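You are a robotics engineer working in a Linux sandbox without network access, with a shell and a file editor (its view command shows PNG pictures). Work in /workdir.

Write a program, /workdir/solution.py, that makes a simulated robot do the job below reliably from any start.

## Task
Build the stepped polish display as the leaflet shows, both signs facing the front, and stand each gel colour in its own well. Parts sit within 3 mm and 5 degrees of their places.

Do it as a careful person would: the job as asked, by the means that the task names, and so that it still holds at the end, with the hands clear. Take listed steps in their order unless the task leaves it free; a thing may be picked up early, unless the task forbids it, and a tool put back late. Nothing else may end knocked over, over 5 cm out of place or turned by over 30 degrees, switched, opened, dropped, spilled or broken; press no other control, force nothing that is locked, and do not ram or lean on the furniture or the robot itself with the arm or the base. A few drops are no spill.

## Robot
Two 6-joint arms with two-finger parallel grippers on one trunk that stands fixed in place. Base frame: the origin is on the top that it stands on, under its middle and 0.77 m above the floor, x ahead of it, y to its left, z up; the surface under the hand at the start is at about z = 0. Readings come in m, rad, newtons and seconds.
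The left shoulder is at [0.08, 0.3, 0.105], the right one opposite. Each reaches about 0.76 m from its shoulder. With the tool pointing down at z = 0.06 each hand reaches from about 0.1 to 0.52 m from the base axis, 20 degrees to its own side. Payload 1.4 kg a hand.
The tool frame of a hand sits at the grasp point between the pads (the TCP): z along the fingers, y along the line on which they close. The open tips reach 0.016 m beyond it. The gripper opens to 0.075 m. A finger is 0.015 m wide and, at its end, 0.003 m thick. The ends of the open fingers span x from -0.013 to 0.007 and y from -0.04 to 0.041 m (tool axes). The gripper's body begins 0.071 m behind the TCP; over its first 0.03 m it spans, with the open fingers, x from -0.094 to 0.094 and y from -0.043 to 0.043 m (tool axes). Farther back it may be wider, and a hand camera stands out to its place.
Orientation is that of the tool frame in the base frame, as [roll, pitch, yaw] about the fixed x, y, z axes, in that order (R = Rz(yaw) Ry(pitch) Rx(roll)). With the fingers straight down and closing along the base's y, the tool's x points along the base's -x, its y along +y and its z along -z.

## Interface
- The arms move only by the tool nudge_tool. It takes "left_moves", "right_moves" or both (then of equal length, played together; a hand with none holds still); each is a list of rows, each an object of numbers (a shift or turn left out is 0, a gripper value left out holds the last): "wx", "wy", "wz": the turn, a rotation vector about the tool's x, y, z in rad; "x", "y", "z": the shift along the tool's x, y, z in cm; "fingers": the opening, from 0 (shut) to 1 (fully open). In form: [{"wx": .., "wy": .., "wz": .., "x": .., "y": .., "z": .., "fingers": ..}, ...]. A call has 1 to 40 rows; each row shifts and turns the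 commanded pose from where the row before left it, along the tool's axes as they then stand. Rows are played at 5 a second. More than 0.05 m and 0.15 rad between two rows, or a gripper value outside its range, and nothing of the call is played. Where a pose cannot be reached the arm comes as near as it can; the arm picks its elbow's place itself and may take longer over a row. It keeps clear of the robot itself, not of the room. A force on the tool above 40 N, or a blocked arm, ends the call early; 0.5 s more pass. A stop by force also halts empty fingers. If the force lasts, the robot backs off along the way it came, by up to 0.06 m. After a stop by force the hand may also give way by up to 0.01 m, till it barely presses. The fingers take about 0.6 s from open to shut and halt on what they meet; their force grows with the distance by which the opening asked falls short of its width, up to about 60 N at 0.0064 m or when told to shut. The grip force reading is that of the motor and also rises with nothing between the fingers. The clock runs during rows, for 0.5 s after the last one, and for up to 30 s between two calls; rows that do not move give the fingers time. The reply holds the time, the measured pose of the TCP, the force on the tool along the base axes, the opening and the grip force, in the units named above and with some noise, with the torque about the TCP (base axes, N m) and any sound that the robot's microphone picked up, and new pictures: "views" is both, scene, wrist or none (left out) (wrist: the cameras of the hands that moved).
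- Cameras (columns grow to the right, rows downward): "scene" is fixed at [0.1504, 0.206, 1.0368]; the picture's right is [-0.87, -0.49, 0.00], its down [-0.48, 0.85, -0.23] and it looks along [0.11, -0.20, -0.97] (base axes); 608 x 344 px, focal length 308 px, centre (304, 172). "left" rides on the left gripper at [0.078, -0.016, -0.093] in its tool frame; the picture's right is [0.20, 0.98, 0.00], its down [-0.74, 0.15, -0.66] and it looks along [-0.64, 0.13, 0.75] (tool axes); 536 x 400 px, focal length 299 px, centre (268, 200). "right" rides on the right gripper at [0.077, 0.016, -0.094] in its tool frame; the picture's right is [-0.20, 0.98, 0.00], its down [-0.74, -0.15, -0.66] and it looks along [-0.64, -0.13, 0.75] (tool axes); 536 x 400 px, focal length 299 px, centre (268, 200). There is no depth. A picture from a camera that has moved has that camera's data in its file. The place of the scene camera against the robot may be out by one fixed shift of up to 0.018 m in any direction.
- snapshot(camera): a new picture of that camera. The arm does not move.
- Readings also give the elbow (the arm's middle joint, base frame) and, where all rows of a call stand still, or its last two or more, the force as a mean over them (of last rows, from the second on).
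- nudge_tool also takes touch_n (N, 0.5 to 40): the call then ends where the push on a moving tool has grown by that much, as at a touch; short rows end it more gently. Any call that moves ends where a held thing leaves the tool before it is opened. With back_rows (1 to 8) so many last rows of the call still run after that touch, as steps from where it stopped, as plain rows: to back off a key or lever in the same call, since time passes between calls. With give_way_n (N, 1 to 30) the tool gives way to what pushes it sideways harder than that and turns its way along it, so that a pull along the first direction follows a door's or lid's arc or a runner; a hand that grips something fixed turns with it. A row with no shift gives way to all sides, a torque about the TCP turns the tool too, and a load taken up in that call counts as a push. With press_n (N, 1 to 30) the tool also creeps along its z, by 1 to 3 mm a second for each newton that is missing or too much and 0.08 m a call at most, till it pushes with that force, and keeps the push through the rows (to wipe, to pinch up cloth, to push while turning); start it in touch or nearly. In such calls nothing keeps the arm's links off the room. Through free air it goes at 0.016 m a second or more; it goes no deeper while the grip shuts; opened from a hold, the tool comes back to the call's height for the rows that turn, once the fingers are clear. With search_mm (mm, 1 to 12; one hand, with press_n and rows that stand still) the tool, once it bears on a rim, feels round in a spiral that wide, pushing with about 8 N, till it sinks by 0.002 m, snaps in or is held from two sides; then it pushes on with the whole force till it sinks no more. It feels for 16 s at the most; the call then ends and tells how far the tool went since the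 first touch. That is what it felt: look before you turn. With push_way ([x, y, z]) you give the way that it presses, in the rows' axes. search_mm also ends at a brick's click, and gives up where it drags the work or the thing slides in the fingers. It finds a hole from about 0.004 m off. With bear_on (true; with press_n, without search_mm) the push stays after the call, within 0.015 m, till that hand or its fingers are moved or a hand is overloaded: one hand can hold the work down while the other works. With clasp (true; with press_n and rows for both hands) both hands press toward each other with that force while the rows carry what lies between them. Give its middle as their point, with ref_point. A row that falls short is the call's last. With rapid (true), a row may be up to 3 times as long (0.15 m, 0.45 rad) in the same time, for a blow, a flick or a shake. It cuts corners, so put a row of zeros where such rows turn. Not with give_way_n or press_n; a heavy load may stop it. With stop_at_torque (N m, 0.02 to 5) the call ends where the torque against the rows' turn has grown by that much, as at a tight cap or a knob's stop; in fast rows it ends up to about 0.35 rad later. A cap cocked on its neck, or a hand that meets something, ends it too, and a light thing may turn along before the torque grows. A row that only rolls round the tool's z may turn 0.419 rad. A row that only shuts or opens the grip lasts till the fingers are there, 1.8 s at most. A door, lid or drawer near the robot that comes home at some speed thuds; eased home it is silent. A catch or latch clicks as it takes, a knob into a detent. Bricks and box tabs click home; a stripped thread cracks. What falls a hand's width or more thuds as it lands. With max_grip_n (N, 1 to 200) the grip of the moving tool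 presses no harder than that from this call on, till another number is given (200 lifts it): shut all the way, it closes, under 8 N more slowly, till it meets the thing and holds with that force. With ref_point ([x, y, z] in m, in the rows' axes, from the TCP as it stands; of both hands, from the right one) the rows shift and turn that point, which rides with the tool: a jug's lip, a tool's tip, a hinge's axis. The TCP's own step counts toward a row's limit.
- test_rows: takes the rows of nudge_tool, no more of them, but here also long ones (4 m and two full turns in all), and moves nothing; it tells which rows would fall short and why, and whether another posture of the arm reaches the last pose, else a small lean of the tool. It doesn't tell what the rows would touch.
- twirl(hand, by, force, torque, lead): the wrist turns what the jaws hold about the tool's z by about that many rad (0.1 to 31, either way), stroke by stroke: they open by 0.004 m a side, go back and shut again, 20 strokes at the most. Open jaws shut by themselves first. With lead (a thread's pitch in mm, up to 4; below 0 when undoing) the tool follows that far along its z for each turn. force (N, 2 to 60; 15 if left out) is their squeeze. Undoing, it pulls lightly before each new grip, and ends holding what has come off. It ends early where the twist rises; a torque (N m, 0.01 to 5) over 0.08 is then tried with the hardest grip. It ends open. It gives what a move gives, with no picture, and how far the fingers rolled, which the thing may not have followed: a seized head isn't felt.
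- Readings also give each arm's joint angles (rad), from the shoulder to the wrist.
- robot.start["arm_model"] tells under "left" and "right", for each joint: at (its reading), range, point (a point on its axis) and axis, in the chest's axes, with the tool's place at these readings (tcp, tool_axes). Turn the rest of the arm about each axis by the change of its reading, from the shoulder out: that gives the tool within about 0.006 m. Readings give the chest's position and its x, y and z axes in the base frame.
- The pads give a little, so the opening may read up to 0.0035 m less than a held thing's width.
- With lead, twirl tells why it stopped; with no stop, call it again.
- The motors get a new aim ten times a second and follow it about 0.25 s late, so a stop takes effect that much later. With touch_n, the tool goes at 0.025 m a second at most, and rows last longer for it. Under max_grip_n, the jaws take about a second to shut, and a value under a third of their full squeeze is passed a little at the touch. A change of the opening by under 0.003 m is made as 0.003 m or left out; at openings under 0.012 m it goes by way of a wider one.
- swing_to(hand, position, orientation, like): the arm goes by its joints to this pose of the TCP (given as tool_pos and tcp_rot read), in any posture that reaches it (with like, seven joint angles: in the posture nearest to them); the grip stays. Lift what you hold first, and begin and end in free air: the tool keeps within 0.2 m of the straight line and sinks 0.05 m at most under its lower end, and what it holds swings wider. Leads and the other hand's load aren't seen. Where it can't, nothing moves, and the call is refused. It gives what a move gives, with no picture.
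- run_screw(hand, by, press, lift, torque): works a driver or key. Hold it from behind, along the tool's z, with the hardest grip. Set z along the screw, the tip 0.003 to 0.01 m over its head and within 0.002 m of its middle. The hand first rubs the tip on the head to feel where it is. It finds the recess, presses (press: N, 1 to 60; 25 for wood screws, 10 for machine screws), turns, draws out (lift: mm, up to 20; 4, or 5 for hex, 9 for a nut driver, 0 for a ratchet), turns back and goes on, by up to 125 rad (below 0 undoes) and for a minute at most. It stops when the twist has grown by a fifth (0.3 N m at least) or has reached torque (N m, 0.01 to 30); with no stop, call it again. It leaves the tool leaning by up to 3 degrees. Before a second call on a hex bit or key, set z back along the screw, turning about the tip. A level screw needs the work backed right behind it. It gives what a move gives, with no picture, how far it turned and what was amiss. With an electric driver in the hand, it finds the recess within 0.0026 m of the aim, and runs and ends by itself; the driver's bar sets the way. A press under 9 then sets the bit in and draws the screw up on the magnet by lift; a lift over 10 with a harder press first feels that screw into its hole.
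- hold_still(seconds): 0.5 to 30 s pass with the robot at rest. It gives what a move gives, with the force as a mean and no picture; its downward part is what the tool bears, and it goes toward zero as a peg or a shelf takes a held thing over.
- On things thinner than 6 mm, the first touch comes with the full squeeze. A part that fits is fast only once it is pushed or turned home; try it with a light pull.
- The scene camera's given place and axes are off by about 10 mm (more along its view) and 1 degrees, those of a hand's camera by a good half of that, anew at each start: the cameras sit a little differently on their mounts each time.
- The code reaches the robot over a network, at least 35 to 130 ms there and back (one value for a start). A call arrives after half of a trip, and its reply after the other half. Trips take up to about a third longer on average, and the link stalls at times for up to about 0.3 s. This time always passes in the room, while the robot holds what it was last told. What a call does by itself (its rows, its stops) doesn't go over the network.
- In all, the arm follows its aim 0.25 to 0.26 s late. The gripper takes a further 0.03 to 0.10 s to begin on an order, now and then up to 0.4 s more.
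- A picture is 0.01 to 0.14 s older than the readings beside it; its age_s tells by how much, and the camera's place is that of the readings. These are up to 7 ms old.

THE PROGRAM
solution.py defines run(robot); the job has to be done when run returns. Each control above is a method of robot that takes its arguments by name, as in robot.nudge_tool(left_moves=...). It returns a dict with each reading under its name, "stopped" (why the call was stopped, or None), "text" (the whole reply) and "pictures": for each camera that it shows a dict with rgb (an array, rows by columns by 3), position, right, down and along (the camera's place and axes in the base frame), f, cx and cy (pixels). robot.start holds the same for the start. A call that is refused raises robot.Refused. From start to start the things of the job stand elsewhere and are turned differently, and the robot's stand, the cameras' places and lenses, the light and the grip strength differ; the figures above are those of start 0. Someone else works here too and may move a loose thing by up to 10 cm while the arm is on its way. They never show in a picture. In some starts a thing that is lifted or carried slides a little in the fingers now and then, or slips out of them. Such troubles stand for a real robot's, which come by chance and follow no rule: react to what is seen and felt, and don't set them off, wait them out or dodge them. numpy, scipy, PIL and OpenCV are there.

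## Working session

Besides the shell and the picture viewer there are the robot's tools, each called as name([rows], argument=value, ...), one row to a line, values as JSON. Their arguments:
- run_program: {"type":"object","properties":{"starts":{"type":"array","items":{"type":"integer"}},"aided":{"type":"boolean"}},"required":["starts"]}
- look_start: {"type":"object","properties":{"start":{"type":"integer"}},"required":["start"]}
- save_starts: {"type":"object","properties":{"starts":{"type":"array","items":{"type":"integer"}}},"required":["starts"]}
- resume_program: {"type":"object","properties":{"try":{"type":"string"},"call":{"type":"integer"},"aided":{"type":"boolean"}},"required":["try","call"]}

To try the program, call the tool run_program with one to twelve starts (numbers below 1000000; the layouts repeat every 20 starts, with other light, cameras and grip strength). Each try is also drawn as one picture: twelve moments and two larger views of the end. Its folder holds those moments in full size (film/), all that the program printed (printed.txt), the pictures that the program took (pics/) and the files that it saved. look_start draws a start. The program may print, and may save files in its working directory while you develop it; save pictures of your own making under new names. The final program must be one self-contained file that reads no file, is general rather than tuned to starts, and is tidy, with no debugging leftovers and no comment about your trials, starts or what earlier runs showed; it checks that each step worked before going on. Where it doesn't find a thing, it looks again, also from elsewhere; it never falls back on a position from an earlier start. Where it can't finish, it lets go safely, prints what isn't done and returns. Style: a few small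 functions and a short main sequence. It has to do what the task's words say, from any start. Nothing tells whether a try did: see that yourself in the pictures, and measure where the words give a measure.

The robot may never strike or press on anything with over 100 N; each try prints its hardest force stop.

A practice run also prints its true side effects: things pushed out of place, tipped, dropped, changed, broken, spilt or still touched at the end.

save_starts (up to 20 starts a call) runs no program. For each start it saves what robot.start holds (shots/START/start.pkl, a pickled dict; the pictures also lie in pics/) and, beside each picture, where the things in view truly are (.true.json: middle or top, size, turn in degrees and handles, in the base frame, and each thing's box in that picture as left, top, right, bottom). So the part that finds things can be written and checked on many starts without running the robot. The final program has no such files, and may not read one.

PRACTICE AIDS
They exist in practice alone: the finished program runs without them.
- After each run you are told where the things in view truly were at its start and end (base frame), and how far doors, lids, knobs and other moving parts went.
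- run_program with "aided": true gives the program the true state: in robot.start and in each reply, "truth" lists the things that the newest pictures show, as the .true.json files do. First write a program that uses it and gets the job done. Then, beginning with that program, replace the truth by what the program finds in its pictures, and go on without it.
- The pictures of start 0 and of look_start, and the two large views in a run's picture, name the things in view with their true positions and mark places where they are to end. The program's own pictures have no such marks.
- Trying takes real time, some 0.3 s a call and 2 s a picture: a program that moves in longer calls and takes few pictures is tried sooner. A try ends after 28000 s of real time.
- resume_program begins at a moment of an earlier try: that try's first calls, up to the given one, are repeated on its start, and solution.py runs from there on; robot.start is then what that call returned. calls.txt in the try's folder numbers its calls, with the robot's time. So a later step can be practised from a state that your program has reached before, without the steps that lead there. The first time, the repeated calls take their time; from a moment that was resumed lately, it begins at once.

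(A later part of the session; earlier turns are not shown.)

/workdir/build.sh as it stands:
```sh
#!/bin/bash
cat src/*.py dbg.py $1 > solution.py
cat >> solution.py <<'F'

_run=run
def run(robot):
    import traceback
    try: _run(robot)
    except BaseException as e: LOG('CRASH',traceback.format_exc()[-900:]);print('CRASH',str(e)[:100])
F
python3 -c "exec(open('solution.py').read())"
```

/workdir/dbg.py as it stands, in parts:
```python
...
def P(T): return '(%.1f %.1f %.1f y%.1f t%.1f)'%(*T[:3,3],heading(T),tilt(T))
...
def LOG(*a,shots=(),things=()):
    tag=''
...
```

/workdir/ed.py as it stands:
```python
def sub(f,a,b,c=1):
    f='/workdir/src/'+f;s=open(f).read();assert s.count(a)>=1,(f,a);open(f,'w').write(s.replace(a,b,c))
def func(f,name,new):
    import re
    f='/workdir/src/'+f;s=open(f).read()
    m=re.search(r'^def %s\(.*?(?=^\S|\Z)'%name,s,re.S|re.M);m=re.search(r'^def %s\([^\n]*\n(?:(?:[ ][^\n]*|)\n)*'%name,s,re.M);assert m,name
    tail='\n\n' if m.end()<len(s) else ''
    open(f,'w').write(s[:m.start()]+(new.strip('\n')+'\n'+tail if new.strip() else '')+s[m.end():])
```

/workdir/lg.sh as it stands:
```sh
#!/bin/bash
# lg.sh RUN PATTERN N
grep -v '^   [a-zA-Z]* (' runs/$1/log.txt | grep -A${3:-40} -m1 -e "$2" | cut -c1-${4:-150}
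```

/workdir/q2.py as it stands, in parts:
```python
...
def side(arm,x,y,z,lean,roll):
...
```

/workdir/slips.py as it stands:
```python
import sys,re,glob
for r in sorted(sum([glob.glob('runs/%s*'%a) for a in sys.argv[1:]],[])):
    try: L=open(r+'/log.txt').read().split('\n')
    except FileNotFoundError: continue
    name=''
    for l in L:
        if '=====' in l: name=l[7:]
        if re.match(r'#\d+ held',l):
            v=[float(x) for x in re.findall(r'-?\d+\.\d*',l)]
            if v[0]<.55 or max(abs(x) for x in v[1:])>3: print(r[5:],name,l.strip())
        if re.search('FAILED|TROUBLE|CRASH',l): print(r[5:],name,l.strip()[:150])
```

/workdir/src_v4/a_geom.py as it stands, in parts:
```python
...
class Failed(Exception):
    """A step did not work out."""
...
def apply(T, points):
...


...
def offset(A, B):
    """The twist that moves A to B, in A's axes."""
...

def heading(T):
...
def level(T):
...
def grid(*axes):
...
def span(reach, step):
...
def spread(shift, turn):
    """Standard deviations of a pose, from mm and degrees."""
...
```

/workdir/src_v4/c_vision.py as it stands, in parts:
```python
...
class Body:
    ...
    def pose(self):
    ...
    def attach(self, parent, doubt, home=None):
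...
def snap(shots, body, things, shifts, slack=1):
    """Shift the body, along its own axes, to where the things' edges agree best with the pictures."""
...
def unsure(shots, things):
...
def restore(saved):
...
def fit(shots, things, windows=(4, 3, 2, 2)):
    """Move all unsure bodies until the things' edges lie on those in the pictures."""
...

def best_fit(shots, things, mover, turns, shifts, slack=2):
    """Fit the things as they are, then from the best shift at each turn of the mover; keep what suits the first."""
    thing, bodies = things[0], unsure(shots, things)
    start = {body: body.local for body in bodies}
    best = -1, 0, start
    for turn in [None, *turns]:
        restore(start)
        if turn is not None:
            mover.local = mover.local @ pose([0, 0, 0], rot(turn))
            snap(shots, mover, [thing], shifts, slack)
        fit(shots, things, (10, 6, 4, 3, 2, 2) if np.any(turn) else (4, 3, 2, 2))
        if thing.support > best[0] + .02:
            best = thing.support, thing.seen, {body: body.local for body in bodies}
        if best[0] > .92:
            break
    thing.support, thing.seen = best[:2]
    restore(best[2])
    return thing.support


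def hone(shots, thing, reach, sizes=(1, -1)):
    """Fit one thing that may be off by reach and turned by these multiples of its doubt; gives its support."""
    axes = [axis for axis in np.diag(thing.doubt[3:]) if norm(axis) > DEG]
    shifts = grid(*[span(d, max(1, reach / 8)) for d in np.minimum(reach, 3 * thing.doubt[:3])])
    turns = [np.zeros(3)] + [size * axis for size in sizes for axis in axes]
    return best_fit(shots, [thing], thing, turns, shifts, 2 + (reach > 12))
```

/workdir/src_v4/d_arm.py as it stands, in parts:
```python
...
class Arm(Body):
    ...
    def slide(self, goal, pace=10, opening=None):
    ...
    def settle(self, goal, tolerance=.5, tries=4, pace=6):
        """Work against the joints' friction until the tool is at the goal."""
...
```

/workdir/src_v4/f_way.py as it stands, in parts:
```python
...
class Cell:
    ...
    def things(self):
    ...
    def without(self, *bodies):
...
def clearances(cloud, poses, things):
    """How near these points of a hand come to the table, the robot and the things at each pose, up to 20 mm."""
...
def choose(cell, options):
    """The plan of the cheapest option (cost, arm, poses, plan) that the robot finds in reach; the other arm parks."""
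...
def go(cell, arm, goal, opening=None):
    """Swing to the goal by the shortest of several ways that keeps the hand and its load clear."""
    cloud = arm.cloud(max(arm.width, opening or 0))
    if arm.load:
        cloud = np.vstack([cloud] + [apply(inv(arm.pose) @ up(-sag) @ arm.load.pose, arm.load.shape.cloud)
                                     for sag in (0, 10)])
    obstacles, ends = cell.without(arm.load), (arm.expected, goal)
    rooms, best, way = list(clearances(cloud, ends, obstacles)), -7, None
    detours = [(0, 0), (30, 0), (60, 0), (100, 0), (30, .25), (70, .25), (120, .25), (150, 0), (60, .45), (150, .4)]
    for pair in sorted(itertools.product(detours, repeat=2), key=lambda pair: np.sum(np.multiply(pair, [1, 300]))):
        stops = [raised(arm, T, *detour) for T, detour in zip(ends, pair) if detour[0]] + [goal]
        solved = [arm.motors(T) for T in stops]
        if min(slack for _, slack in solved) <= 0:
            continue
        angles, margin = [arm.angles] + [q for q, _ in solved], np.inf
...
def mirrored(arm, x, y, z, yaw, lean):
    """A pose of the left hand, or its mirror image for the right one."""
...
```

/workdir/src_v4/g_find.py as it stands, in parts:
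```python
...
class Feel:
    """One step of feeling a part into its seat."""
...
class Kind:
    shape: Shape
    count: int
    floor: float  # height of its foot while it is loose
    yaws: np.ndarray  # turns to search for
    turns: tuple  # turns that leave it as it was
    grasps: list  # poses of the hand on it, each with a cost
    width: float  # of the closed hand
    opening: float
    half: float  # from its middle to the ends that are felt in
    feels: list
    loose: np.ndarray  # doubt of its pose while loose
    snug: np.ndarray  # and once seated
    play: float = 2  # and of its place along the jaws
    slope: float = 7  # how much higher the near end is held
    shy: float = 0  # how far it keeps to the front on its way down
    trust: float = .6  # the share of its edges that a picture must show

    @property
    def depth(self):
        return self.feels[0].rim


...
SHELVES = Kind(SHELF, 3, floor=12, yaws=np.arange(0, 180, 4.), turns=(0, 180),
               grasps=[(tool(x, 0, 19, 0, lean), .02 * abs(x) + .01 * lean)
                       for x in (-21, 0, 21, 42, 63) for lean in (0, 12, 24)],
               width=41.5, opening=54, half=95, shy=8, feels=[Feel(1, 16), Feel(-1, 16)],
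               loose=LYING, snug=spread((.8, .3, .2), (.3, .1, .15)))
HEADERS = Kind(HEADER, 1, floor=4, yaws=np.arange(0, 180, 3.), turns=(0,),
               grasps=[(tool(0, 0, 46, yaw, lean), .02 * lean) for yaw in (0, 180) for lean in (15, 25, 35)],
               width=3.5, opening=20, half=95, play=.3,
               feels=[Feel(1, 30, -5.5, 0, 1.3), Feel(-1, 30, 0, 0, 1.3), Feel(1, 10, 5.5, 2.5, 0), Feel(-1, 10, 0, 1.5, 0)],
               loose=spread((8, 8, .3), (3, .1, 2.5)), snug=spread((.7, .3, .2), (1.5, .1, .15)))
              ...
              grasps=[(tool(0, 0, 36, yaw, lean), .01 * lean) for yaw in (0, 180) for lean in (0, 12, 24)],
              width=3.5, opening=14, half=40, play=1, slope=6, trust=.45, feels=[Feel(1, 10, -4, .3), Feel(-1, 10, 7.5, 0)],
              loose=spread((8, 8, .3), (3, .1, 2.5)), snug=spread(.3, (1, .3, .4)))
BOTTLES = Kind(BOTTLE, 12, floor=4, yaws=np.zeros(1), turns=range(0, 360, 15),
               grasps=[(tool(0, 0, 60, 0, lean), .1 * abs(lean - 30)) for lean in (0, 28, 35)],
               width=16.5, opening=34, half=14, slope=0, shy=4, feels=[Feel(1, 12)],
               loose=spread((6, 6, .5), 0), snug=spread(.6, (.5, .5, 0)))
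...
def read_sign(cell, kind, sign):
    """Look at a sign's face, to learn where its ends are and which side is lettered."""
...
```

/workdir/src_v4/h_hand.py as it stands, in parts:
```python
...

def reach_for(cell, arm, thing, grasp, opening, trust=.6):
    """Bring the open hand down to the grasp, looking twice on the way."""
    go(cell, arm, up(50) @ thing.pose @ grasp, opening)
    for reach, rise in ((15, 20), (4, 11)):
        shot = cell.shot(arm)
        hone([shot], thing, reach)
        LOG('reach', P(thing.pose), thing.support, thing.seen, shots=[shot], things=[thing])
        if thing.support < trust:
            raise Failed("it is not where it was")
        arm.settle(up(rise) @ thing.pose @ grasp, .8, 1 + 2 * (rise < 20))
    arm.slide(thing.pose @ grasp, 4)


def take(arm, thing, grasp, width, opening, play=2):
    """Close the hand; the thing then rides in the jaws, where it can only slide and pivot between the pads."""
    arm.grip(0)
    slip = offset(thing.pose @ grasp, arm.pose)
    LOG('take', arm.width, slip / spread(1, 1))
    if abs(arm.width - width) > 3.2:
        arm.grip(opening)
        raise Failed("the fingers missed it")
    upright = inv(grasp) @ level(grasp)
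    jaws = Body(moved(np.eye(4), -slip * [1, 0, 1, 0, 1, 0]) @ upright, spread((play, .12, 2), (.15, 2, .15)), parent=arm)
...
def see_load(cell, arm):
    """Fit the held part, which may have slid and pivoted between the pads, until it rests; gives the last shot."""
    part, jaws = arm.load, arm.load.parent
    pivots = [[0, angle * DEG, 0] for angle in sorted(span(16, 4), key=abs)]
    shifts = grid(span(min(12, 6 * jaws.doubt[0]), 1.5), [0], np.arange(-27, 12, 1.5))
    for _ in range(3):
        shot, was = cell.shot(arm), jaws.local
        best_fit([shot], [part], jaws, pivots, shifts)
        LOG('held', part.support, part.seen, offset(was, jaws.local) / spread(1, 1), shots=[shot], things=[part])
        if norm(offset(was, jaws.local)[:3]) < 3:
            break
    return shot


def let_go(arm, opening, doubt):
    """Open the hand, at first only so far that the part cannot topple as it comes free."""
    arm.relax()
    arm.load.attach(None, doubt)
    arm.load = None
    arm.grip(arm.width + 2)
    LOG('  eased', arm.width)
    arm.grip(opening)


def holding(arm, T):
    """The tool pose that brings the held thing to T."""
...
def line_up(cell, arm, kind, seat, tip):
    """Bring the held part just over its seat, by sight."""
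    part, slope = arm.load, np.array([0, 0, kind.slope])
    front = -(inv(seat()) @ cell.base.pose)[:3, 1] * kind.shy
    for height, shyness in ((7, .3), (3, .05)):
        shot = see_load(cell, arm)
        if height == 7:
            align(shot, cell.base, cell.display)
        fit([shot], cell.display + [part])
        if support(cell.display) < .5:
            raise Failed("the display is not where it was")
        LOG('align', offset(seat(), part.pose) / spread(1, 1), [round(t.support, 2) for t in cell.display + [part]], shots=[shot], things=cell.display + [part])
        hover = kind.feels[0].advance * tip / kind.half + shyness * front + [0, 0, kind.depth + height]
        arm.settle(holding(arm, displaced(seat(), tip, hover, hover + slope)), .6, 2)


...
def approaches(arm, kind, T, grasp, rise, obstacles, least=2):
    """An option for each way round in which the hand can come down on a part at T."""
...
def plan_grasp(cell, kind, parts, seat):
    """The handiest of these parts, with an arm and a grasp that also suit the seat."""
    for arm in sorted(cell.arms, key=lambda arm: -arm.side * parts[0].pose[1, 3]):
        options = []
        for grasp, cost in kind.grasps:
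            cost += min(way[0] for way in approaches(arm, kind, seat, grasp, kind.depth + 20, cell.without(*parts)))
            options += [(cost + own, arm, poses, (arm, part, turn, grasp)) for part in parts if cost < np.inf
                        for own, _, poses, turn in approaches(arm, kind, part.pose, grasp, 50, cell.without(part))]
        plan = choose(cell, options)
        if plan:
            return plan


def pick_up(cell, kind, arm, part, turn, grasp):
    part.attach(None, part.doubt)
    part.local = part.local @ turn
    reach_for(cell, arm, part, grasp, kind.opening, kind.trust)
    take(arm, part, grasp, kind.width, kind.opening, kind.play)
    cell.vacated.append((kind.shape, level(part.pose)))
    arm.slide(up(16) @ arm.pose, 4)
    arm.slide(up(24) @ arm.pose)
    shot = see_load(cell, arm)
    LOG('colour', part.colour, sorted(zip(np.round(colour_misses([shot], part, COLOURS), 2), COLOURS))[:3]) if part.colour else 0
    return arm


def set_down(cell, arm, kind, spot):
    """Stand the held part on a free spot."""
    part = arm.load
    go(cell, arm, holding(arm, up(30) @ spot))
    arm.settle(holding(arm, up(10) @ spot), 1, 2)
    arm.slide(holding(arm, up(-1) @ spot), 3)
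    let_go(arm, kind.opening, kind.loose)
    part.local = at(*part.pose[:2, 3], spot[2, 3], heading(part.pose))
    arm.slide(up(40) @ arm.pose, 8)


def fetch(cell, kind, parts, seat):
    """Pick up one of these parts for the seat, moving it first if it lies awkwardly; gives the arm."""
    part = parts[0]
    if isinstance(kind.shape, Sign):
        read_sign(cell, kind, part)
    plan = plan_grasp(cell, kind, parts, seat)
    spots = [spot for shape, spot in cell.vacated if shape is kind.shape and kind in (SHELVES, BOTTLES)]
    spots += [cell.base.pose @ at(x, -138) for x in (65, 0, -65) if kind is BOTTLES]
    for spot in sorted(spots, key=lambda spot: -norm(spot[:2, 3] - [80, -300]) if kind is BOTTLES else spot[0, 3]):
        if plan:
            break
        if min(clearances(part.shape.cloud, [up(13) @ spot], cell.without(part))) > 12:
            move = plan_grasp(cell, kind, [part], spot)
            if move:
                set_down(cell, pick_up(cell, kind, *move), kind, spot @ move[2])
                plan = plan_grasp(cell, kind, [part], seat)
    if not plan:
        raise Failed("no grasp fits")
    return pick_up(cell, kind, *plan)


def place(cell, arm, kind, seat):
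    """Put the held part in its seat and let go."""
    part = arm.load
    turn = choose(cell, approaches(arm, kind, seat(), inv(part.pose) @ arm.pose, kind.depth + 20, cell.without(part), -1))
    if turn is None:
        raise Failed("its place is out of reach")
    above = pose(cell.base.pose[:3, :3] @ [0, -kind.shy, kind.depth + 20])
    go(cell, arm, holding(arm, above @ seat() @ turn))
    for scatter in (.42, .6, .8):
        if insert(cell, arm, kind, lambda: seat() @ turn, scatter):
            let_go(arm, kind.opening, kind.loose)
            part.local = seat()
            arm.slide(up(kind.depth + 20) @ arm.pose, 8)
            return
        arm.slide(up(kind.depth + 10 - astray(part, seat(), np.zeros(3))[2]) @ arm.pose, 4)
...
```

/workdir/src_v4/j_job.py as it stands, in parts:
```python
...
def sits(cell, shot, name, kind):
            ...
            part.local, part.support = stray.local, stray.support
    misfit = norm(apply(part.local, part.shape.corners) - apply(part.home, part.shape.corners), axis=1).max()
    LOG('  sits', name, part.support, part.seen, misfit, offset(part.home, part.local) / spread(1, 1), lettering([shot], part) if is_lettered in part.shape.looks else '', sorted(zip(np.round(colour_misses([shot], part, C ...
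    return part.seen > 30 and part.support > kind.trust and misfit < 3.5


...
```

```bash
cd /workdir && cat > e1.py <<'E'
from ed import *
func('c_vision.py','best_fit','''
def best_fit(shots, things, mover, turns, shifts, bonus=0, slack=2):
    """Fit the things as they are, with a bonus, and from the best shift at each turn; keep what suits the first."""
    thing, bodies = things[0], unsure(shots, things)
    start = {body: body.local for body in bodies}
    best = -1, 0, 0, start
    for turn in [None, *turns]:
        restore(start)
        if turn is not None:
            mover.local = mover.local @ pose([0, 0, 0], rot(turn))
            snap(shots, mover, [thing], shifts, slack)
        fit(shots, things, (10, 6, 4, 3, 2, 2) if np.any(turn) else (4, 3, 2, 2))
        score = thing.support + bonus * (turn is None)
        if score > best[0] + .02:
            best = score, thing.support, thing.seen, {body: body.local for body in bodies}
        if best[0] > (.92 if turn is not None else .97):
            break
    thing.support, thing.seen = best[1:3]
    restore(best[3])
    return thing.support
''')
sub('c_vision.py','turns, shifts, 2 + (reach > 12))','turns, shifts, slack=2 + (reach > 12))')
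sub('f_way.py','obstacles, ends = cell.without(arm.load), (arm.expected, goal)','obstacles, ends = cell.without(arm.load) + cell.other(arm).gripper, (arm.expected, goal)')
func('f_way.py','park','''
def park(cell, arm, place=None):
    """Have the hand wait at this place, or else on its own side."""
    place = mirrored(arm, 230, 300, 200, 10, 22) if place is None else place
    if norm(offset(arm.pose, place) / spread(25, 8)) > 1:
        go(cell, arm, place, None if arm.load else 75)
''')
sub('g_find.py','''    trust: float = .6''','''    spare: float = 0  # how much wider the hand opens to fetch it
    trust: float = .6''')
sub('g_find.py','for yaw in (0, 180) for lean in (15, 25, 35)]','for yaw in (0, 180) for lean in (25, 35, 40)]')
sub('g_find.py','width=3.5, opening=20, half=95, play=.3,','width=3.5, opening=20, spare=6, half=95, play=.3,')
sub('g_find.py','Feel(1, 10, 5.5, 2.5, 0), Feel(-1, 10, 0, 1.5, 0)','Feel(1, 10, 5.5, 1.5, 0), Feel(-1, 10, 0, 1.2, 0)')
sub('g_find.py','width=3.5, opening=14, half=40, play=1, slope=6, trust=.45, feels','width=3.5, opening=14, spare=12, half=40, play=1, slope=6, trust=.45,\n              feels')
sub('g_find.py','width=16.5, opening=34, half=14, slope=0, shy=4,','width=16.5, opening=34, half=14, slope=0, shy=4, trust=.5,')
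func('h_hand.py','reach_for','''
def reach_for(cell, arm, thing, grasp, opening, trust=.6):
    """Bring the open hand down to the grasp, looking twice on the way; if it lands on the thing, try beside."""
    go(cell, arm, up(50) @ thing.pose @ grasp, opening)
    for reach, rise in ((15, 26), (5, 20)):
        shot = cell.shot(arm)
        hone([shot], thing, reach)
        LOG('reach', P(thing.pose), thing.support, thing.seen, shots=[shot], things=[thing])
        if thing.support < trust:
            raise Failed("it is not where it was")
        arm.settle(up(rise) @ thing.pose @ grasp, 0, 1)
    for aside in (0, 1.5, -1.5, 3, -3):
        goal = thing.pose @ grasp @ at(y=aside)
        arm.settle(up(15) @ goal, .8, 2)
        LOG('  over', offset(goal, arm.pose) / spread(1, 1))
        arm.slide(goal, 4)
        LOG('  down', offset(goal, arm.pose) / spread(1, 1))
        if arm.pose[2, 3] < goal[2, 3] + 5:
            return
        arm.slide(up(20) @ goal, 4)
    raise Failed("the fingers did not get round it")
''')
sub('h_hand.py','''    shifts = grid(span(min(12, 6 * jaws.doubt[0]), 1.5), [0], np.arange(-27, 12, 1.5))''','''    shifts = grid(span(12 * (jaws.doubt[0] > 1), 1.5), [0], np.arange(-27, 7, 1.5))''')
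sub('h_hand.py','best_fit([shot], [part], jaws, pivots, shifts)','best_fit([shot], [part], jaws, pivots, shifts, bonus=.13)')
sub('h_hand.py','''def let_go(''','''def watch_load(cell, arm, own):
    """Fit the held part and the display to its own hand's shot and to one that the other hand takes from the front."""
    other = cell.other(arm)
    park(cell, other, pose(cell.base.pose[:3, 3]) @ mirrored(other, -60, 110, 190, 15, 40))
    shots = [own, cell.shot(other)]
    snap(shots[1:], other, cell.display, grid(*[span(9, 1.5)] * 3), 2)
    fit(shots, cell.display)
    was = arm.load.parent.local
    best_fit(shots, [arm.load] + cell.display, arm.load.parent, [np.zeros(3)], grid(span(9, 1), [0], span(5, 1)))
    LOG('watch', offset(was, arm.load.parent.local) / spread(1, 1), [round(t.support, 2) for t in cell.display + [arm.load]], shots=shots[::-1], things=cell.display + [arm.load])


def let_go(''')
sub('h_hand.py','''            raise Failed("the display is not where it was")
''','''            raise Failed("the display is not where it was")
        if kind is HEADERS:
            watch_load(cell, arm, shot)
''')
sub('h_hand.py','''            options += [(cost + own, arm, poses, (arm, part, turn, grasp)) for part in parts if cost < np.inf
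                        for own, _, poses, turn in approaches(arm, kind, part.pose, grasp, 50, cell.without(part))]''',
'''            for part in parts if cost < np.inf else ():
                options += [(cost + own + .02 * part.pose[0, 3], arm, poses, (arm, part, turn, grasp))
                            for own, _, poses, turn in approaches(arm, kind, part.pose, grasp, 50, cell.without(part))]''')
sub('h_hand.py','"""The handiest of these parts, with','"""The nearest and handiest of these parts, with')
sub('h_hand.py','''    part.attach(None, part.doubt)
    part.local = part.local @ turn
    reach_for(cell, arm, part, grasp, kind.opening, kind.trust)
    take(arm, part, grasp, kind.width, kind.opening, kind.play)
    cell.vacated.append((kind.shape, level(part.pose)))
''','''    loose = part.parent is None
    opening = kind.opening + kind.spare * loose
    part.attach(None, part.doubt)
    part.local = part.local @ turn
    reach_for(cell, arm, part, grasp, opening, kind.trust)
    cell.vacated += [(kind.shape, level(part.pose))] * loose
    take(arm, part, grasp, kind.width, opening, kind.play)
''')
func('h_hand.py','set_down','''
def free_spots(cell, kind, part):
    """Places where a shelf or a bottle can be put aside, the handiest first."""
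    spots = [spot for shape, spot in cell.vacated if shape is kind.shape and kind in (SHELVES, BOTTLES)]
    spots += [cell.base.pose @ at(x, -138) for x in (65, 0, -65) if kind is BOTTLES]
    spots.sort(key=lambda spot: -norm(spot[:2, 3] - [80, -300]) if kind is BOTTLES else spot[0, 3])
    return [spot for spot in spots if min(clearances(part.shape.cloud, [up(13) @ spot], cell.without(part))) > 12]


def turn_for(cell, arm, kind, T, rise):
    """The way round in which the hand can best bring its load down to T, if there is one."""
    grasp = inv(arm.load.pose) @ arm.pose
    return choose(cell, approaches(arm, kind, T, grasp, rise, cell.without(arm.load), -1))


def set_down(cell, arm, kind, spots):
    """Stand the held part on the first of these spots that is in reach."""
    part = arm.load
    for spot in spots:
        turn = turn_for(cell, arm, kind, spot, 30)
        if turn is not None:
            go(cell, arm, holding(arm, up(30) @ spot @ turn))
            see_load(cell, arm)
            arm.settle(holding(arm, up(10) @ spot @ turn), 1, 2)
            arm.slide(holding(arm, up(-1) @ spot @ turn), 3)
            let_go(arm, kind.opening, kind.loose)
            part.local = at(*part.pose[:2, 3], spot[2, 3], heading(part.pose))
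            arm.slide(up(40) @ arm.pose, 8)
            return
    raise Failed("its place is out of reach")
''')
func('h_hand.py','fetch','''
def fetch(cell, kind, parts, seat):
    """Pick up one of these parts for the seat, moving it first if it lies awkwardly; gives the arm."""
    part = parts[0]
    if isinstance(kind.shape, Sign):
        read_sign(cell, kind, part)
    plan = plan_grasp(cell, kind, parts, seat)
    for spot in [] if plan else free_spots(cell, kind, part):
        move = plan_grasp(cell, kind, [part], spot)
        if move:
            set_down(cell, pick_up(cell, kind, *move), kind, [spot])
            plan = plan_grasp(cell, kind, [part], seat)
        if plan:
            break
    if not plan:
        raise Failed("no grasp fits")
    return pick_up(cell, kind, *plan)
''')
sub('h_hand.py','''    turn = choose(cell, approaches(arm, kind, seat(), inv(part.pose) @ arm.pose, kind.depth + 20, cell.without(part), -1))
    if turn is None:
        raise Failed("its place is out of reach")
''','''    turn = turn_for(cell, arm, kind, seat(), kind.depth + 20)
    if turn is None:
        set_down(cell, arm, kind, free_spots(cell, kind, part))
        raise Failed("it has to be taken afresh")
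''')
sub('j_job.py','''    misfit = norm(apply(part.local, part.shape.corners) - apply(part.home, part.shape.corners), axis=1).max()
''','''    seen, wanted = (apply(cell.base.pose @ T, part.shape.corners) - shot.camera.pose[:3, 3] for T in (part.local, part.home))
    misfit = (norm(np.cross(seen, wanted), axis=1) / norm(seen, axis=1)).max()  # across the line of sight
''')
E
python3 e1.py && ./build.sh empty.py && cat ex14.py
```

```text
def run(robot):
    cell = Cell(robot)
    persist(cell, survey)
    for arm in cell.arms[::-1]:
        persist(cell, take_stock, arm)
    persist(cell, turn_base)
    for step in LEAFLET[0]:
        for k in range(6):
            persist(cell,complete,[step]) if k==0 else 0
            part=cell.built.pop(step[0]);cell.loose.append(part);part.attach(cell.base,spread(2,2))
            try: build(cell,*step)
            except Failed as e:
                LOG('FAILED ex',e);persist(cell,complete,[step])
    finish(cell)
```

```bash
cd /workdir && python3 - <<'E'
from ed import *
sub('h_hand.py','''    cell.vacated += [(kind.shape, level(part.pose))] * loose
    take(arm, part, grasp, kind.width, opening, kind.play)
''','''    take(arm, part, grasp, kind.width, opening, kind.play)
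    if loose:
        cell.vacated.append((kind.shape, level(part.pose)))
''')
E
./build.sh empty.py
```

```text
(no output)
```

run_program(starts=[1,6,7,8,9,11])

```text
start 1: the program ran to its end; ended at 1097 s after 906 calls; force stops 0; side effects: none; picture: runs/037_start1/film.png
truly, at the start (base frame, m): display base middle [0.22, -0.035, 0.008], turned 84.0 degrees; header sign middle [0.239, -0.575, 0.029], turned -165.0 degrees; price sign middle [0.38, 0.257, 0.022], turned -89.0 degrees; bottle shelf middle [0.175, 0.255, 0.02], turned -88.0 degrees; bottle shelf middle [0.248, 0.253, 0.02], turned -90.0 degrees; bottle shelf middle [0.321, 0.252, 0.02], turned -88.0 degrees; side panel middle [0.233, -0.524, 0.087], turned -75.0 degrees; side panel middle [0.22, -0.476, 0.087], turned -75.0 degrees; pink gel polish middle [0.307, -0.307, 0.04], turned -88.0 degrees; red gel polish middle [0.193, -0.37, 0.04], turned -88.0 degrees; orange gel polish middle [0.363, -0.247, 0.04], turned -88.0 degrees; yellow gel polish middle [0.249, -0.31, 0.04], turned -88.0 degrees; green gel polish middle [0.36, -0.375, 0.04], turned -15.0 degrees; teal gel polish middle [0.189, -0.254, 0.04], turned -88.0 degrees; blue gel polish middle [0.251, -0.368, 0.04], turned -88.0 degrees; purple gel polish middle [0.365, -0.305, 0.04], turned -88.0 degrees
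truly, at the end (base frame, m): display base middle [0.253, -0.04, 0.008], turned -90.0 degrees; header sign middle [0.331, -0.039, 0.166], turned -90.0 degrees; price sign middle [0.166, -0.041, 0.024], turned -90.0 degrees; bottle shelf middle [0.204, -0.04, 0.034], turned -90.0 degrees; bottle shelf middle [0.25, -0.04, 0.059], turned -90.0 degrees; bottle shelf middle [0.296, -0.04, 0.084], turned -90.0 degrees; side panel middle [0.262, -0.135, 0.088], turned -90.0 degrees; side panel middle [0.261, 0.055, 0.088], turned -90.0 degrees; pink gel polish middle [0.204, 0.024, 0.066], turned -72.0 degrees; red gel polish middle [0.204, -0.02, 0.066], turned -13.0 degrees; orange gel polish middle [0.203, -0.061, 0.066], turned -103.0 degrees; yellow gel polish middle [0.204, -0.102, 0.066], turned -57.0 degrees; green gel polish middle [0.25, 0.024, 0.091], turned 1.0 degrees; teal gel polish middle [0.25, -0.018, 0.091], turned -74.0 degrees; blue gel polish middle [0.249, -0.06, 0.091], turned -43.0 degrees; purple gel polish middle [0.251, -0.102, 0.091], turned -87.0 degrees
The display is finished.

start 6: the program ran to its end; ended at 1919 s after 1380 calls; force stops 0; side effects: none; picture: runs/037_start6/film.png
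truly, at the start (base frame, m): display base middle [0.219, 0.047, 0.008], turned -70.0 degrees; header sign middle [0.268, -0.481, 0.029], turned -166.0 degrees; price sign middle [0.381, 0.356, 0.022], turned -86.0 degrees; bottle shelf middle [0.176, 0.345, 0.02], turned -85.0 degrees; bottle shelf middle [0.249, 0.347, 0.02], turned -87.0 degrees; bottle shelf middle [0.322, 0.349, 0.02], turned -86.0 degrees; side panel middle [0.264, -0.43, 0.087], turned -76.0 degrees; side panel middle [0.252, -0.382, 0.087], turned -76.0 degrees; pink gel polish middle [0.304, -0.214, 0.04], turned -90.0 degrees; red gel polish middle [0.188, -0.272, 0.04], turned -90.0 degrees; orange gel polish middle [0.362, -0.156, 0.04], turned -90.0 degrees; yellow gel polish middle [0.246, -0.214, 0.04], turned -90.0 degrees; green gel polish middle [0.354, -0.27, 0.04], turned -86.0 degrees; teal gel polish middle [0.188, -0.156, 0.04], turned -90.0 degrees; blue gel polish middle [0.246, -0.272, 0.04], turned -90.0 degrees; purple gel polish middle [0.347, -0.207, 0.04], turned 171.0 degrees
truly, at the end (base frame, m): display base middle [0.255, 0.033, 0.008], turned -90.0 degrees; header sign middle [0.332, 0.033, 0.166], turned -90.0 degrees; price sign middle [0.168, 0.033, 0.024], turned -91.0 degrees; bottle shelf middle [0.206, 0.033, 0.034], turned 90.0 degrees; bottle shelf middle [0.252, 0.033, 0.059], turned 90.0 degrees; bottle shelf middle [0.298, 0.033, 0.084], turned 90.0 degrees; side panel middle [0.263, -0.062, 0.088], turned -90.0 degrees; side panel middle [0.264, 0.128, 0.088], turned -90.0 degrees; pink gel polish middle [0.207, 0.096, 0.066], turned -90.0 degrees; red gel polish middle [0.207, 0.054, 0.066], turned -47.0 degrees; orange gel polish middle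 [0.205, 0.011, 0.066], turned -120.0 degrees; yellow gel polish middle [0.206, -0.031, 0.066], turned -106.0 degrees; green gel polish middle [0.252, 0.096, 0.091], turned -85.0 degrees; teal gel polish middle [0.252, 0.055, 0.091], turned -120.0 degrees; blue gel polish middle [0.252, 0.013, 0.091], turned -76.0 degrees; purple gel polish middle [0.252, -0.03, 0.091], turned 157.0 degrees
The display is finished.

start 7: the program ran to its end; ended at 1148 s after 934 calls; force stops 0; side effects: none; picture: runs/037_start7/film.png
truly, at the start (base frame, m): display base middle [0.31, -0.004, 0.008], turned 94.0 degrees; header sign middle [0.274, -0.51, 0.029], turned 180.0 degrees; price sign middle [0.381, 0.291, 0.022], turned -88.0 degrees; bottle shelf middle [0.176, 0.285, 0.02], turned -87.0 degrees; bottle shelf middle [0.249, 0.286, 0.02], turned -89.0 degrees; bottle shelf middle [0.322, 0.286, 0.02], turned -87.0 degrees; side panel middle [0.282, -0.46, 0.087], turned -90.0 degrees; side panel middle [0.282, -0.41, 0.087], turned -90.0 degrees; pink gel polish middle [0.308, -0.26, 0.04], turned -89.0 degrees; red gel polish middle [0.193, -0.32, 0.04], turned -89.0 degrees; orange gel polish middle [0.365, -0.201, 0.04], turned -89.0 degrees; yellow gel polish middle [0.25, -0.261, 0.04], turned -89.0 degrees; green gel polish middle [0.367, -0.317, 0.04], turned -89.0 degrees; teal gel polish middle [0.191, -0.204, 0.04], turned -89.0 degrees; blue gel polish middle [0.251, -0.319, 0.04], turned -89.0 degrees; purple gel polish middle [0.366, -0.259, 0.04], turned -89.0 degrees
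truly, at the end (base frame, m): display base middle [0.252, -0.004, 0.008], turned -90.0 degrees; header sign middle [0.329, -0.004, 0.166], turned -90.0 degrees; price sign middle [0.164, -0.005, 0.024], turned -90.0 degrees; bottle shelf middle [0.203, -0.005, 0.034], turned -90.0 degrees; bottle shelf middle [0.249, -0.004, 0.059], turned -90.0 degrees; bottle shelf middle [0.295, -0.004, 0.084], turned -90.0 degrees; side panel middle [0.26, -0.099, 0.088], turned -90.0 degrees; side panel middle [0.26, 0.091, 0.088], turned -90.0 degrees; pink gel polish middle [0.203, 0.057, 0.066], turned -89.0 degrees; red gel polish middle [0.202, 0.016, 0.066], turned -134.0 degrees; orange gel polish middle [0.202, -0.026, 0.066], turned -104.0 degrees; yellow gel polish middle [0.202, -0.069, 0.066], turned -89.0 degrees; green gel polish middle [0.249, 0.058, 0.091], turned -89.0 degrees; teal gel polish middle [0.249, 0.016, 0.091], turned -104.0 degrees; blue gel polish middle [0.248, -0.026, 0.091], turned -59.0 degrees; purple gel polish middle [0.248, -0.068, 0.091], turned -103.0 degrees
The display is finished.

start 8: the program ran to its end; ended at 1081 s after 885 calls; force stops 0; side effects: none; picture: runs/037_start8/film.png
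truly, at the start (base frame, m): display base middle [0.3, 0.067, 0.008], turned -1.0 degrees; header sign middle [0.347, -0.464, 0.029], turned -178.0 degrees; price sign middle [0.434, 0.339, 0.022], turned -94.0 degrees; bottle shelf middle [0.23, 0.357, 0.02], turned -93.0 degrees; bottle shelf middle [0.302, 0.349, 0.02], turned -95.0 degrees; bottle shelf middle [0.375, 0.341, 0.02], turned -94.0 degrees; side panel middle [0.353, -0.414, 0.087], turned -88.0 degrees; side panel middle [0.351, -0.374, 0.086], turned -88.0 degrees; pink gel polish middle [0.365, -0.211, 0.04], turned -90.0 degrees; red gel polish middle [0.249, -0.269, 0.04], turned -90.0 degrees; orange gel polish middle [0.422, -0.153, 0.04], turned -90.0 degrees; yellow gel polish middle [0.307, -0.224, 0.04], turned 107.0 degrees; green gel polish middle [0.423, -0.269, 0.04], turned -90.0 degrees; teal gel polish middle [0.248, -0.153, 0.04], turned -90.0 degrees; blue gel polish middle [0.307, -0.269, 0.04], turned -90.0 degrees; purple gel polish middle [0.422, -0.211, 0.04], turned -90.0 degrees
truly, at the end (base frame, m): display base middle [0.256, 0.035, 0.008], turned -90.0 degrees; header sign middle [0.333, 0.034, 0.166], turned -91.0 degrees; price sign middle [0.169, 0.036, 0.024], turned -91.0 degrees; bottle shelf middle [0.207, 0.035, 0.034], turned 89.0 degrees; bottle shelf middle [0.253, 0.035, 0.059], turned 90.0 degrees; bottle shelf middle [0.299, 0.035, 0.084], turned 90.0 degrees; side panel middle [0.263, -0.06, 0.088], turned -90.0 degrees; side panel middle [0.265, 0.13, 0.088], turned -90.0 degrees; pink gel polish middle [0.207, 0.097, 0.066], turned -91.0 degrees; red gel polish middle [0.207, 0.055, 0.066], turned -79.0 degrees; orange gel polish middle [0.207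, 0.013, 0.066], turned -109.0 degrees; yellow gel polish middle [0.206, -0.03, 0.066], turned 106.0 degrees; green gel polish middle [0.253, 0.098, 0.091], turned -61.0 degrees; teal gel polish middle [0.253, 0.055, 0.091], turned -139.0 degrees; blue gel polish middle [0.252, 0.013, 0.091], turned -91.0 degrees; purple gel polish middle [0.252, -0.029, 0.091], turned -106.0 degrees
The display is finished.

start 9: the program ran to its end; ended at 1028 s after 842 calls; force stops 0; side effects: none; picture: runs/037_start9/film.png
truly, at the start (base frame, m): display base middle [0.333, 0.062, 0.008], turned 5.0 degrees; header sign middle [0.281, -0.471, 0.029], turned -170.0 degrees; price sign middle [0.439, 0.325, 0.022], turned -94.0 degrees; bottle shelf middle [0.235, 0.342, 0.02], turned -93.0 degrees; bottle shelf middle [0.317, 0.309, 0.02], turned 89.0 degrees; bottle shelf middle [0.38, 0.326, 0.02], turned -93.0 degrees; side panel middle [0.281, -0.42, 0.087], turned -80.0 degrees; side panel middle [0.273, -0.371, 0.087], turned -80.0 degrees; pink gel polish middle [0.354, -0.214, 0.04], turned -90.0 degrees; red gel polish middle [0.238, -0.272, 0.04], turned -90.0 degrees; orange gel polish middle [0.412, -0.156, 0.04], turned -90.0 degrees; yellow gel polish middle [0.296, -0.214, 0.04], turned -90.0 degrees; green gel polish middle [0.412, -0.272, 0.04], turned -90.0 degrees; teal gel polish middle [0.225, -0.153, 0.04], turned -152.0 degrees; blue gel polish middle [0.296, -0.272, 0.04], turned -90.0 degrees; purple gel polish middle [0.428, -0.224, 0.04], turned 80.0 degrees
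truly, at the end (base frame, m): display base middle [0.254, 0.029, 0.008], turned -90.0 degrees; header sign middle [0.332, 0.028, 0.166], turned -90.0 degrees; price sign middle [0.168, 0.028, 0.024], turned -90.0 degrees; bottle shelf middle [0.206, 0.029, 0.034], turned 90.0 degrees; bottle shelf middle [0.252, 0.029, 0.059], turned -90.0 degrees; bottle shelf middle [0.297, 0.029, 0.084], turned 90.0 degrees; side panel middle [0.263, -0.066, 0.088], turned -90.0 degrees; side panel middle [0.263, 0.124, 0.088], turned -90.0 degrees; pink gel polish middle [0.206, 0.092, 0.066], turned -91.0 degrees; red gel polish middle [0.205, 0.05, 0.066], turned -75.0 degrees; orange gel polish middle [0.205, 0.007, 0.066], turned -90.0 degrees; yellow gel polish middle [0.207, -0.034, 0.066], turned -104.0 degrees; green gel polish middle [0.253, 0.092, 0.091], turned -76.0 degrees; teal gel polish middle [0.252, 0.051, 0.091], turned 163.0 degrees; blue gel polish middle [0.252, 0.008, 0.091], turned -90.0 degrees; purple gel polish middle [0.253, -0.033, 0.091], turned 66.0 degrees
The display is finished.

start 11: the program ran to its end; ended at 994 s after 840 calls; force stops 0; side effects: none; picture: runs/037_start11/film.png
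truly, at the start (base frame, m): display base middle [0.287, -0.016, 0.008], turned 83.0 degrees; header sign middle [0.304, -0.5, 0.029], turned 180.0 degrees; price sign middle [0.433, 0.267, 0.022], turned -91.0 degrees; bottle shelf middle [0.228, 0.274, 0.02], turned -90.0 degrees; bottle shelf middle [0.301, 0.27, 0.02], turned -92.0 degrees; bottle shelf middle [0.374, 0.265, 0.02], turned -91.0 degrees; side panel middle [0.312, -0.45, 0.087], turned -90.0 degrees; side panel middle [0.312, -0.4, 0.087], turned -90.0 degrees; pink gel polish middle [0.354, -0.264, 0.04], turned -90.0 degrees; red gel polish middle [0.238, -0.322, 0.04], turned -90.0 degrees; orange gel polish middle [0.413, -0.193, 0.04], turned -177.0 degrees; yellow gel polish middle [0.296, -0.264, 0.04], turned -90.0 degrees; green gel polish middle [0.422, -0.339, 0.04], turned -66.0 degrees; teal gel polish middle [0.245, -0.212, 0.04], turned 85.0 degrees; blue gel polish middle [0.296, -0.322, 0.04], turned -90.0 degrees; purple gel polish middle [0.428, -0.254, 0.04], turned -164.0 degrees
truly, at the end (base frame, m): display base middle [0.254, -0.016, 0.008], turned -90.0 degrees; header sign middle [0.331, -0.015, 0.166], turned -90.0 degrees; price sign middle [0.166, -0.017, 0.024], turned -90.0 degrees; bottle shelf middle [0.206, -0.016, 0.034], turned -90.0 degrees; bottle shelf middle [0.252, -0.015, 0.059], turned -90.0 degrees; bottle shelf middle [0.297, -0.016, 0.084], turned -90.0 degrees; side panel middle [0.263, -0.111, 0.088], turned -90.0 degrees; side panel middle [0.262, 0.079, 0.088], turned -90.0 degrees; pink gel polish middle [0.207, 0.047, 0.066], turned -75.0 degrees; red gel polish middle [0.205, 0.006, 0.066], turned -59.0 degrees; orange gel polish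 middle [0.207, -0.037, 0.066], turned -177.0 degrees; yellow gel polish middle [0.207, -0.078, 0.066], turned -104.0 degrees; green gel polish middle [0.251, 0.049, 0.091], turned -66.0 degrees; teal gel polish middle [0.251, 0.007, 0.091], turned 71.0 degrees; blue gel polish middle [0.253, -0.036, 0.091], turned -89.0 degrees; purple gel polish middle [0.252, -0.078, 0.091], turned -164.0 degrees
The display is finished.
```

```bash
cd /workdir; python3 slips.py 037 | cut -c1-170; python3 st.py header 037; grep -h ' watch' runs/037*/log.txt | cut -c1-130
```

```text
037_start1 right side panel FAILED complete the right side panel does not sit in its place
037_start1 header sign #68 held 0.9 143 [-0.   -0.11  3.44 -0.14 -0.5   0.1 ]
037_start11 header sign #51 held 0.9 111 [0.29 0.14 4.2  0.11 0.84 0.13]
037_start6  FAILED turn_base it is not where it was
037_start6 left side panel FAILED complete the left side panel does not sit in its place
037_start6 left side panel FAILED complete the left side panel does not sit in its place
037_start6 right side panel FAILED complete the right side panel does not sit in its place
037_start6 right side panel FAILED complete the right side panel does not sit in its place
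037_start6 back shelf #103 held 0.97 232 [ 1.51 -0.1  -4.81  0.01  0.84 -0.02]
037_start6 header sign #114 held 0.88 129 [-0.    0.14  3.98  0.11 -0.11 -0.02]
037_start7 right side panel FAILED complete the right side panel does not sit in its place
037_start8 back shelf #43 held 0.97 229 [-0.61  0.05 -5.59  0.04  1.69  0.19]
037_start9 header sign #52 held 0.89 107 [ 0.   -0.12  3.94 -0.14 -0.88 -0.  ]
037_start1 header sign tries 1.0 pecks 5 push [-3.13  2.76  0.1 ] [-3.13  2.67  0.76] [ | take 3.2 [-1.24 -0.59 -1.45  0.45 -0.04 -0.17]
037_start11 header sign tries 1.0 pecks 5 push [-1.68 -0.25  1.05] [-1.68 -0.79  0.61] [ | take 3.1 [ 0.69  0.23  0.13  0.09  0.08 -0.01]
037_start6 header sign tries 3.0 pecks 50 push [-3.96 -0.08  1.49] [-3.97 -0.65  1.12] [ | take 3.1 [ 0.26  0.1   0.88 -0.41 -0.23  0.02]
037_start7 header sign tries 1.0 pecks 10 push [ 1.93  1.69 -0.26] [ 1.92  0.76 -0.06] [ | take 3.1 [-0.85 -0.21  0.3   0.07 -0.12  0.18]
037_start8 header sign tries 2.0 pecks 27 push [-0.15  3.27 -0.43] [-0.15  3.11 -0.43] [ | take 3.1 [ 0.18 -0.57  0.36  0.01  0.14 -0.07]
037_start9 header sign tries 2.0 pecks 26 push [-5.23  1.99  1.08] [-5.23  1.64  0.79] [ | take 3.1 [ 0.3   0.38 -0.16 -0.36 -0.06 -0.2 ]
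#70 watch [-0.02  0.    0.    0.   -0.01 -0.01] [1.0, 0.88, 0.91, 0.0, 0.97, 0.97, 0.96]
#73 watch [-0.17 -0.01  0.08  0.    0.05 -0.01] [0.98, 0.85, 0.91, 0.0, 0.96, 0.95, 0.97]
#54 watch [-0.08  0.04 -0.16 -0.01 -0.18 -0.06] [0.99, 0.9, 0.93, 0.45, 0.99, 0.98, 0.98]
#57 watch [-0.15  0.01 -0.    0.01 -0.15 -0.07] [0.99, 0.86, 0.93, 0.85, 0.99, 0.98, 0.96]
#117 watch [ 0.02  0.02 -0.1  -0.01 -0.08 -0.01] [0.98, 0.83, 0.81, 0.25, 0.97, 0.98, 0.93]
#120 watch [-0.02 -0.02  0.21 -0.01  0.24  0.01] [0.99, 0.84, 0.75, 0.7, 0.96, 0.98, 0.94]
#123 watch [-0.02 -0.    0.02 -0.01  0.   -0.01] [0.98, 0.87, 0.84, 0.0, 0.97, 0.98, 0.92]
#126 watch [-0.05 -0.01  0.11  0.    0.11  0.01] [0.98, 0.87, 0.86, 0.6, 0.97, 0.98, 0.95]
#129 watch [ 0.01 -0.02  0.14 -0.01  0.1  -0.01] [0.98, 0.86, 0.83, 0.0, 0.97, 0.98, 0.93]
#132 watch [-0.   -0.03  0.08  0.01  0.01 -0.02] [0.98, 0.86, 0.83, 0.7, 0.96, 0.97, 0.95]
#69 watch [-4.27 -0.06  0.3  -0.01  0.37  0.05] [1.0, 0.86, 0.91, 0.0, 0.96, 0.98, 0.93]
#72 watch [ 0.04 -0.04  0.09  0.02  0.06  0.01] [0.99, 0.86, 0.9, 0.0, 0.96, 0.98, 0.95]
#56 watch [-0.31  0.01  0.04 -0.01  0.05 -0.01] [1.0, 0.9, 0.92, 0.1, 0.99, 0.96, 0.98]
#59 watch [-0.35  0.    0.06 -0.    0.02 -0.03] [1.0, 0.9, 0.92, 0.8, 1.0, 0.97, 0.98]
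#62 watch [-0.16 -0.    0.08 -0.01  0.06 -0.  ] [1.0, 0.92, 0.91, 0.0, 0.99, 0.96, 0.96]
#65 watch [-0.23 -0.02  0.09  0.01  0.02 -0.02] [1.0, 0.89, 0.87, 0.75, 0.99, 0.95, 0.98]
#54 watch [-0.07 -0.02  0.09  0.04  0.06  0.01] [1.0, 0.86, 0.83, 0.0, 0.96, 0.98, 0.98]
#57 watch [-0.1  -0.01  0.07  0.01  0.05  0.  ] [1.0, 0.83, 0.84, 0.0, 0.95, 0.98, 0.97]
#60 watch [ 0.03 -0.01 -0.01  0.   -0.03 -0.01] [1.0, 0.84, 0.84, 0.0, 0.94, 0.98, 0.96]
#63 watch [-0.08  0.   -0.02  0.   -0.02 -0.  ] [1.0, 0.83, 0.84, 0.0, 0.95, 0.98, 0.97]
```

```bash
cd /workdir && ./lg.sh 037_start9 '===== header' 52 130; cp runs/037_start9/o057.jpg v/a.jpg
```

```text
 ===== header sign
 chose right -3.0 (275.9 -438.7 104.0 y99.5 t155.0)
#48 read (280.9 -472.8 4.0 y-170.2 t0.5) 0.92 266 3.83
 chose right 0.69 (280.9 -472.4 50.0 y-169.8 t140.0)
#49 reach (280.9 -472.6 3.9 y-170.3 t0.5) 0.96 113
#50 reach (281.0 -473.0 3.8 y-170.4 t0.7) 0.96 134
   over [ -9.9    0.4  -11.06  -0.05   0.01   0.3 ]
   down [ 0.93 -0.11 -0.48 -0.15  0.21 -0.1 ]
 take 3.1 [ 0.3   0.38 -0.16 -0.36 -0.06 -0.2 ]
#51 held 0.67 113 [-0.    0.21  1.27  0.3   0.85  0.01]
 chose right -2.89 (333.3 29.5 185.7 y-90.1 t140.8)
#52 held 0.89 107 [ 0.   -0.12  3.94 -0.14 -0.88 -0.  ]
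#53 held 0.92 110 [-0.   -0.03  0.05 -0.01  0.03  0.01]
#54 watch [-0.07 -0.02  0.09  0.04  0.06  0.01] [1.0, 0.86, 0.83, 0.0, 0.96, 0.98, 0.98]
#55 align [ 0.92  1.62 52.   -0.7  -1.93 -0.29] [1.0, 0.86, 0.83, 0.0, 0.96, 0.98, 0.98]
#56 held 0.95 110 [ 0.    0.01 -0.07  0.   -0.05 -0.01]
#57 watch [-0.1  -0.01  0.07  0.01  0.05  0.  ] [1.0, 0.83, 0.84, 0.0, 0.95, 0.98, 0.97]
#58 align [ 7.02 -1.46 37.36 -0.62 -2.59  0.29] [1.0, 0.83, 0.84, 0.0, 0.95, 0.98, 0.97]
     peck [ 5.83  0.04 -4.19] [ 5.5  -0.03] [1.1 0.7 0.8]
     peck [ 7.06  0.4  -4.44] [5.83 0.04] [ 0.9 -0.2  0.2]
     peck [1.71 0.37 1.01] [1.58 0.61] [-1.1 -0.9  0.3]
     peck [ 0.27 -0.93  1.22] [2.04 0.61] [2.1 1.8 1.7]
     peck [1.52 0.19 1.07] [1.5  0.61] [-0.3  0.   0.7]
     peck [ 1.12 -0.    0.96] [0.91 0.61] [0.1 0.  0.8]
     peck [2.05 0.38 1.08] [2.82 0.6 ] [0.6 0.5 0.7]
     peck [ 0.72 -0.12  1.06] [0.39 0.61] [0.3 0.  1.6]
     peck [1.74 0.6  1.14] [1.98 0.61] [0.5 1.  0.5]
     peck [2.98 0.3  1.23] [2.35 0.61] [-0.2  0.7  0.7]
     peck [ 1.85 -0.38  1.2 ] [-0.09  0.62] [ 1.1 -0.7  1.7]
     peck [2.68 0.7  1.04] [3.33 0.6 ] [-0.8 -0.1  1.1]
     peck [0.88 0.9  1.02] [0.73 0.61] [0.4 1.4 0.5]
     peck [0.89 0.01 0.9 ] [0.95 0.61] [-1.3 -0.6  0.9]
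     peck [2.78 0.11 1.32] [3.47 0.6 ] [0.2 0.7 1.5]
     peck [1.54 0.22 1.1 ] [-0.64  0.62] [0.1 0.4 1. ]
     peck [1.37 0.19 1.02] [2.94 0.6 ] [0.7 0.4 0.7]
     peck [2.44 0.79 0.93] [1.89 0.61] [-0.4  1.3  1.2]
     peck [-0.29 -0.01  0.83] [-0.35  0.62] [0.2 0.7 1.7]
     peck [3.15 0.29 0.85] [4.17 0.6 ] [1.1 1.  1.3]
     peck [ 0.53 -0.11  1.12] [-0.32  0.62] [-0.2  0.5  1.4]
     peck [1.22 0.6  0.8 ] [1.71 0.61] [-0.1  0.1  0.8]
#59 held 0.9 110 [0.   0.   0.03 0.01 0.13 0.02]
#60 watch [ 0.03 -0.01 -0.01  0.   -0.03 -0.01] [1.0, 0.84, 0.84, 0.0, 0.94, 0.98, 0.96]
#61 align [ 5.38 -0.94 47.22  0.11  0.01  0.09] [1.0, 0.84, 0.84, 0.0, 0.94, 0.98, 0.96]
#62 held 0.94 110 [0.   0.02 0.   0.   0.04 0.03]
#63 watch [-0.08  0.   -0.02  0.   -0.02 -0.  ] [1.0, 0.83, 0.84, 0.0, 0.95, 0.98, 0.97]
#64 align [11.99  0.67 38.96 -0.01 -2.32 -0.1 ] [1.0, 0.83, 0.84, 0.0, 0.95, 0.98, 0.97]
     peck [ 5.15  0.51 -6.84] [ 5.5  -0.02] [1.6 1.5 1.2]
     peck [ 3.91  0.81 -5.75] [5.15 0.51] [2.9 1.8 2. ]
     peck [-2.13  0.55 -5.36] [-1.56  1.74] [-0.2 -0.4 -0.7]
     peck [-2.81  0.97 -5.22] [-2.13  0.55] [0.4 1.1 0.3]
   push [-5.23  1.99  1.08] [-5.23  1.64  0.79] [-0.7  0.6  2.1]
   eased 4.1
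#65 free
```

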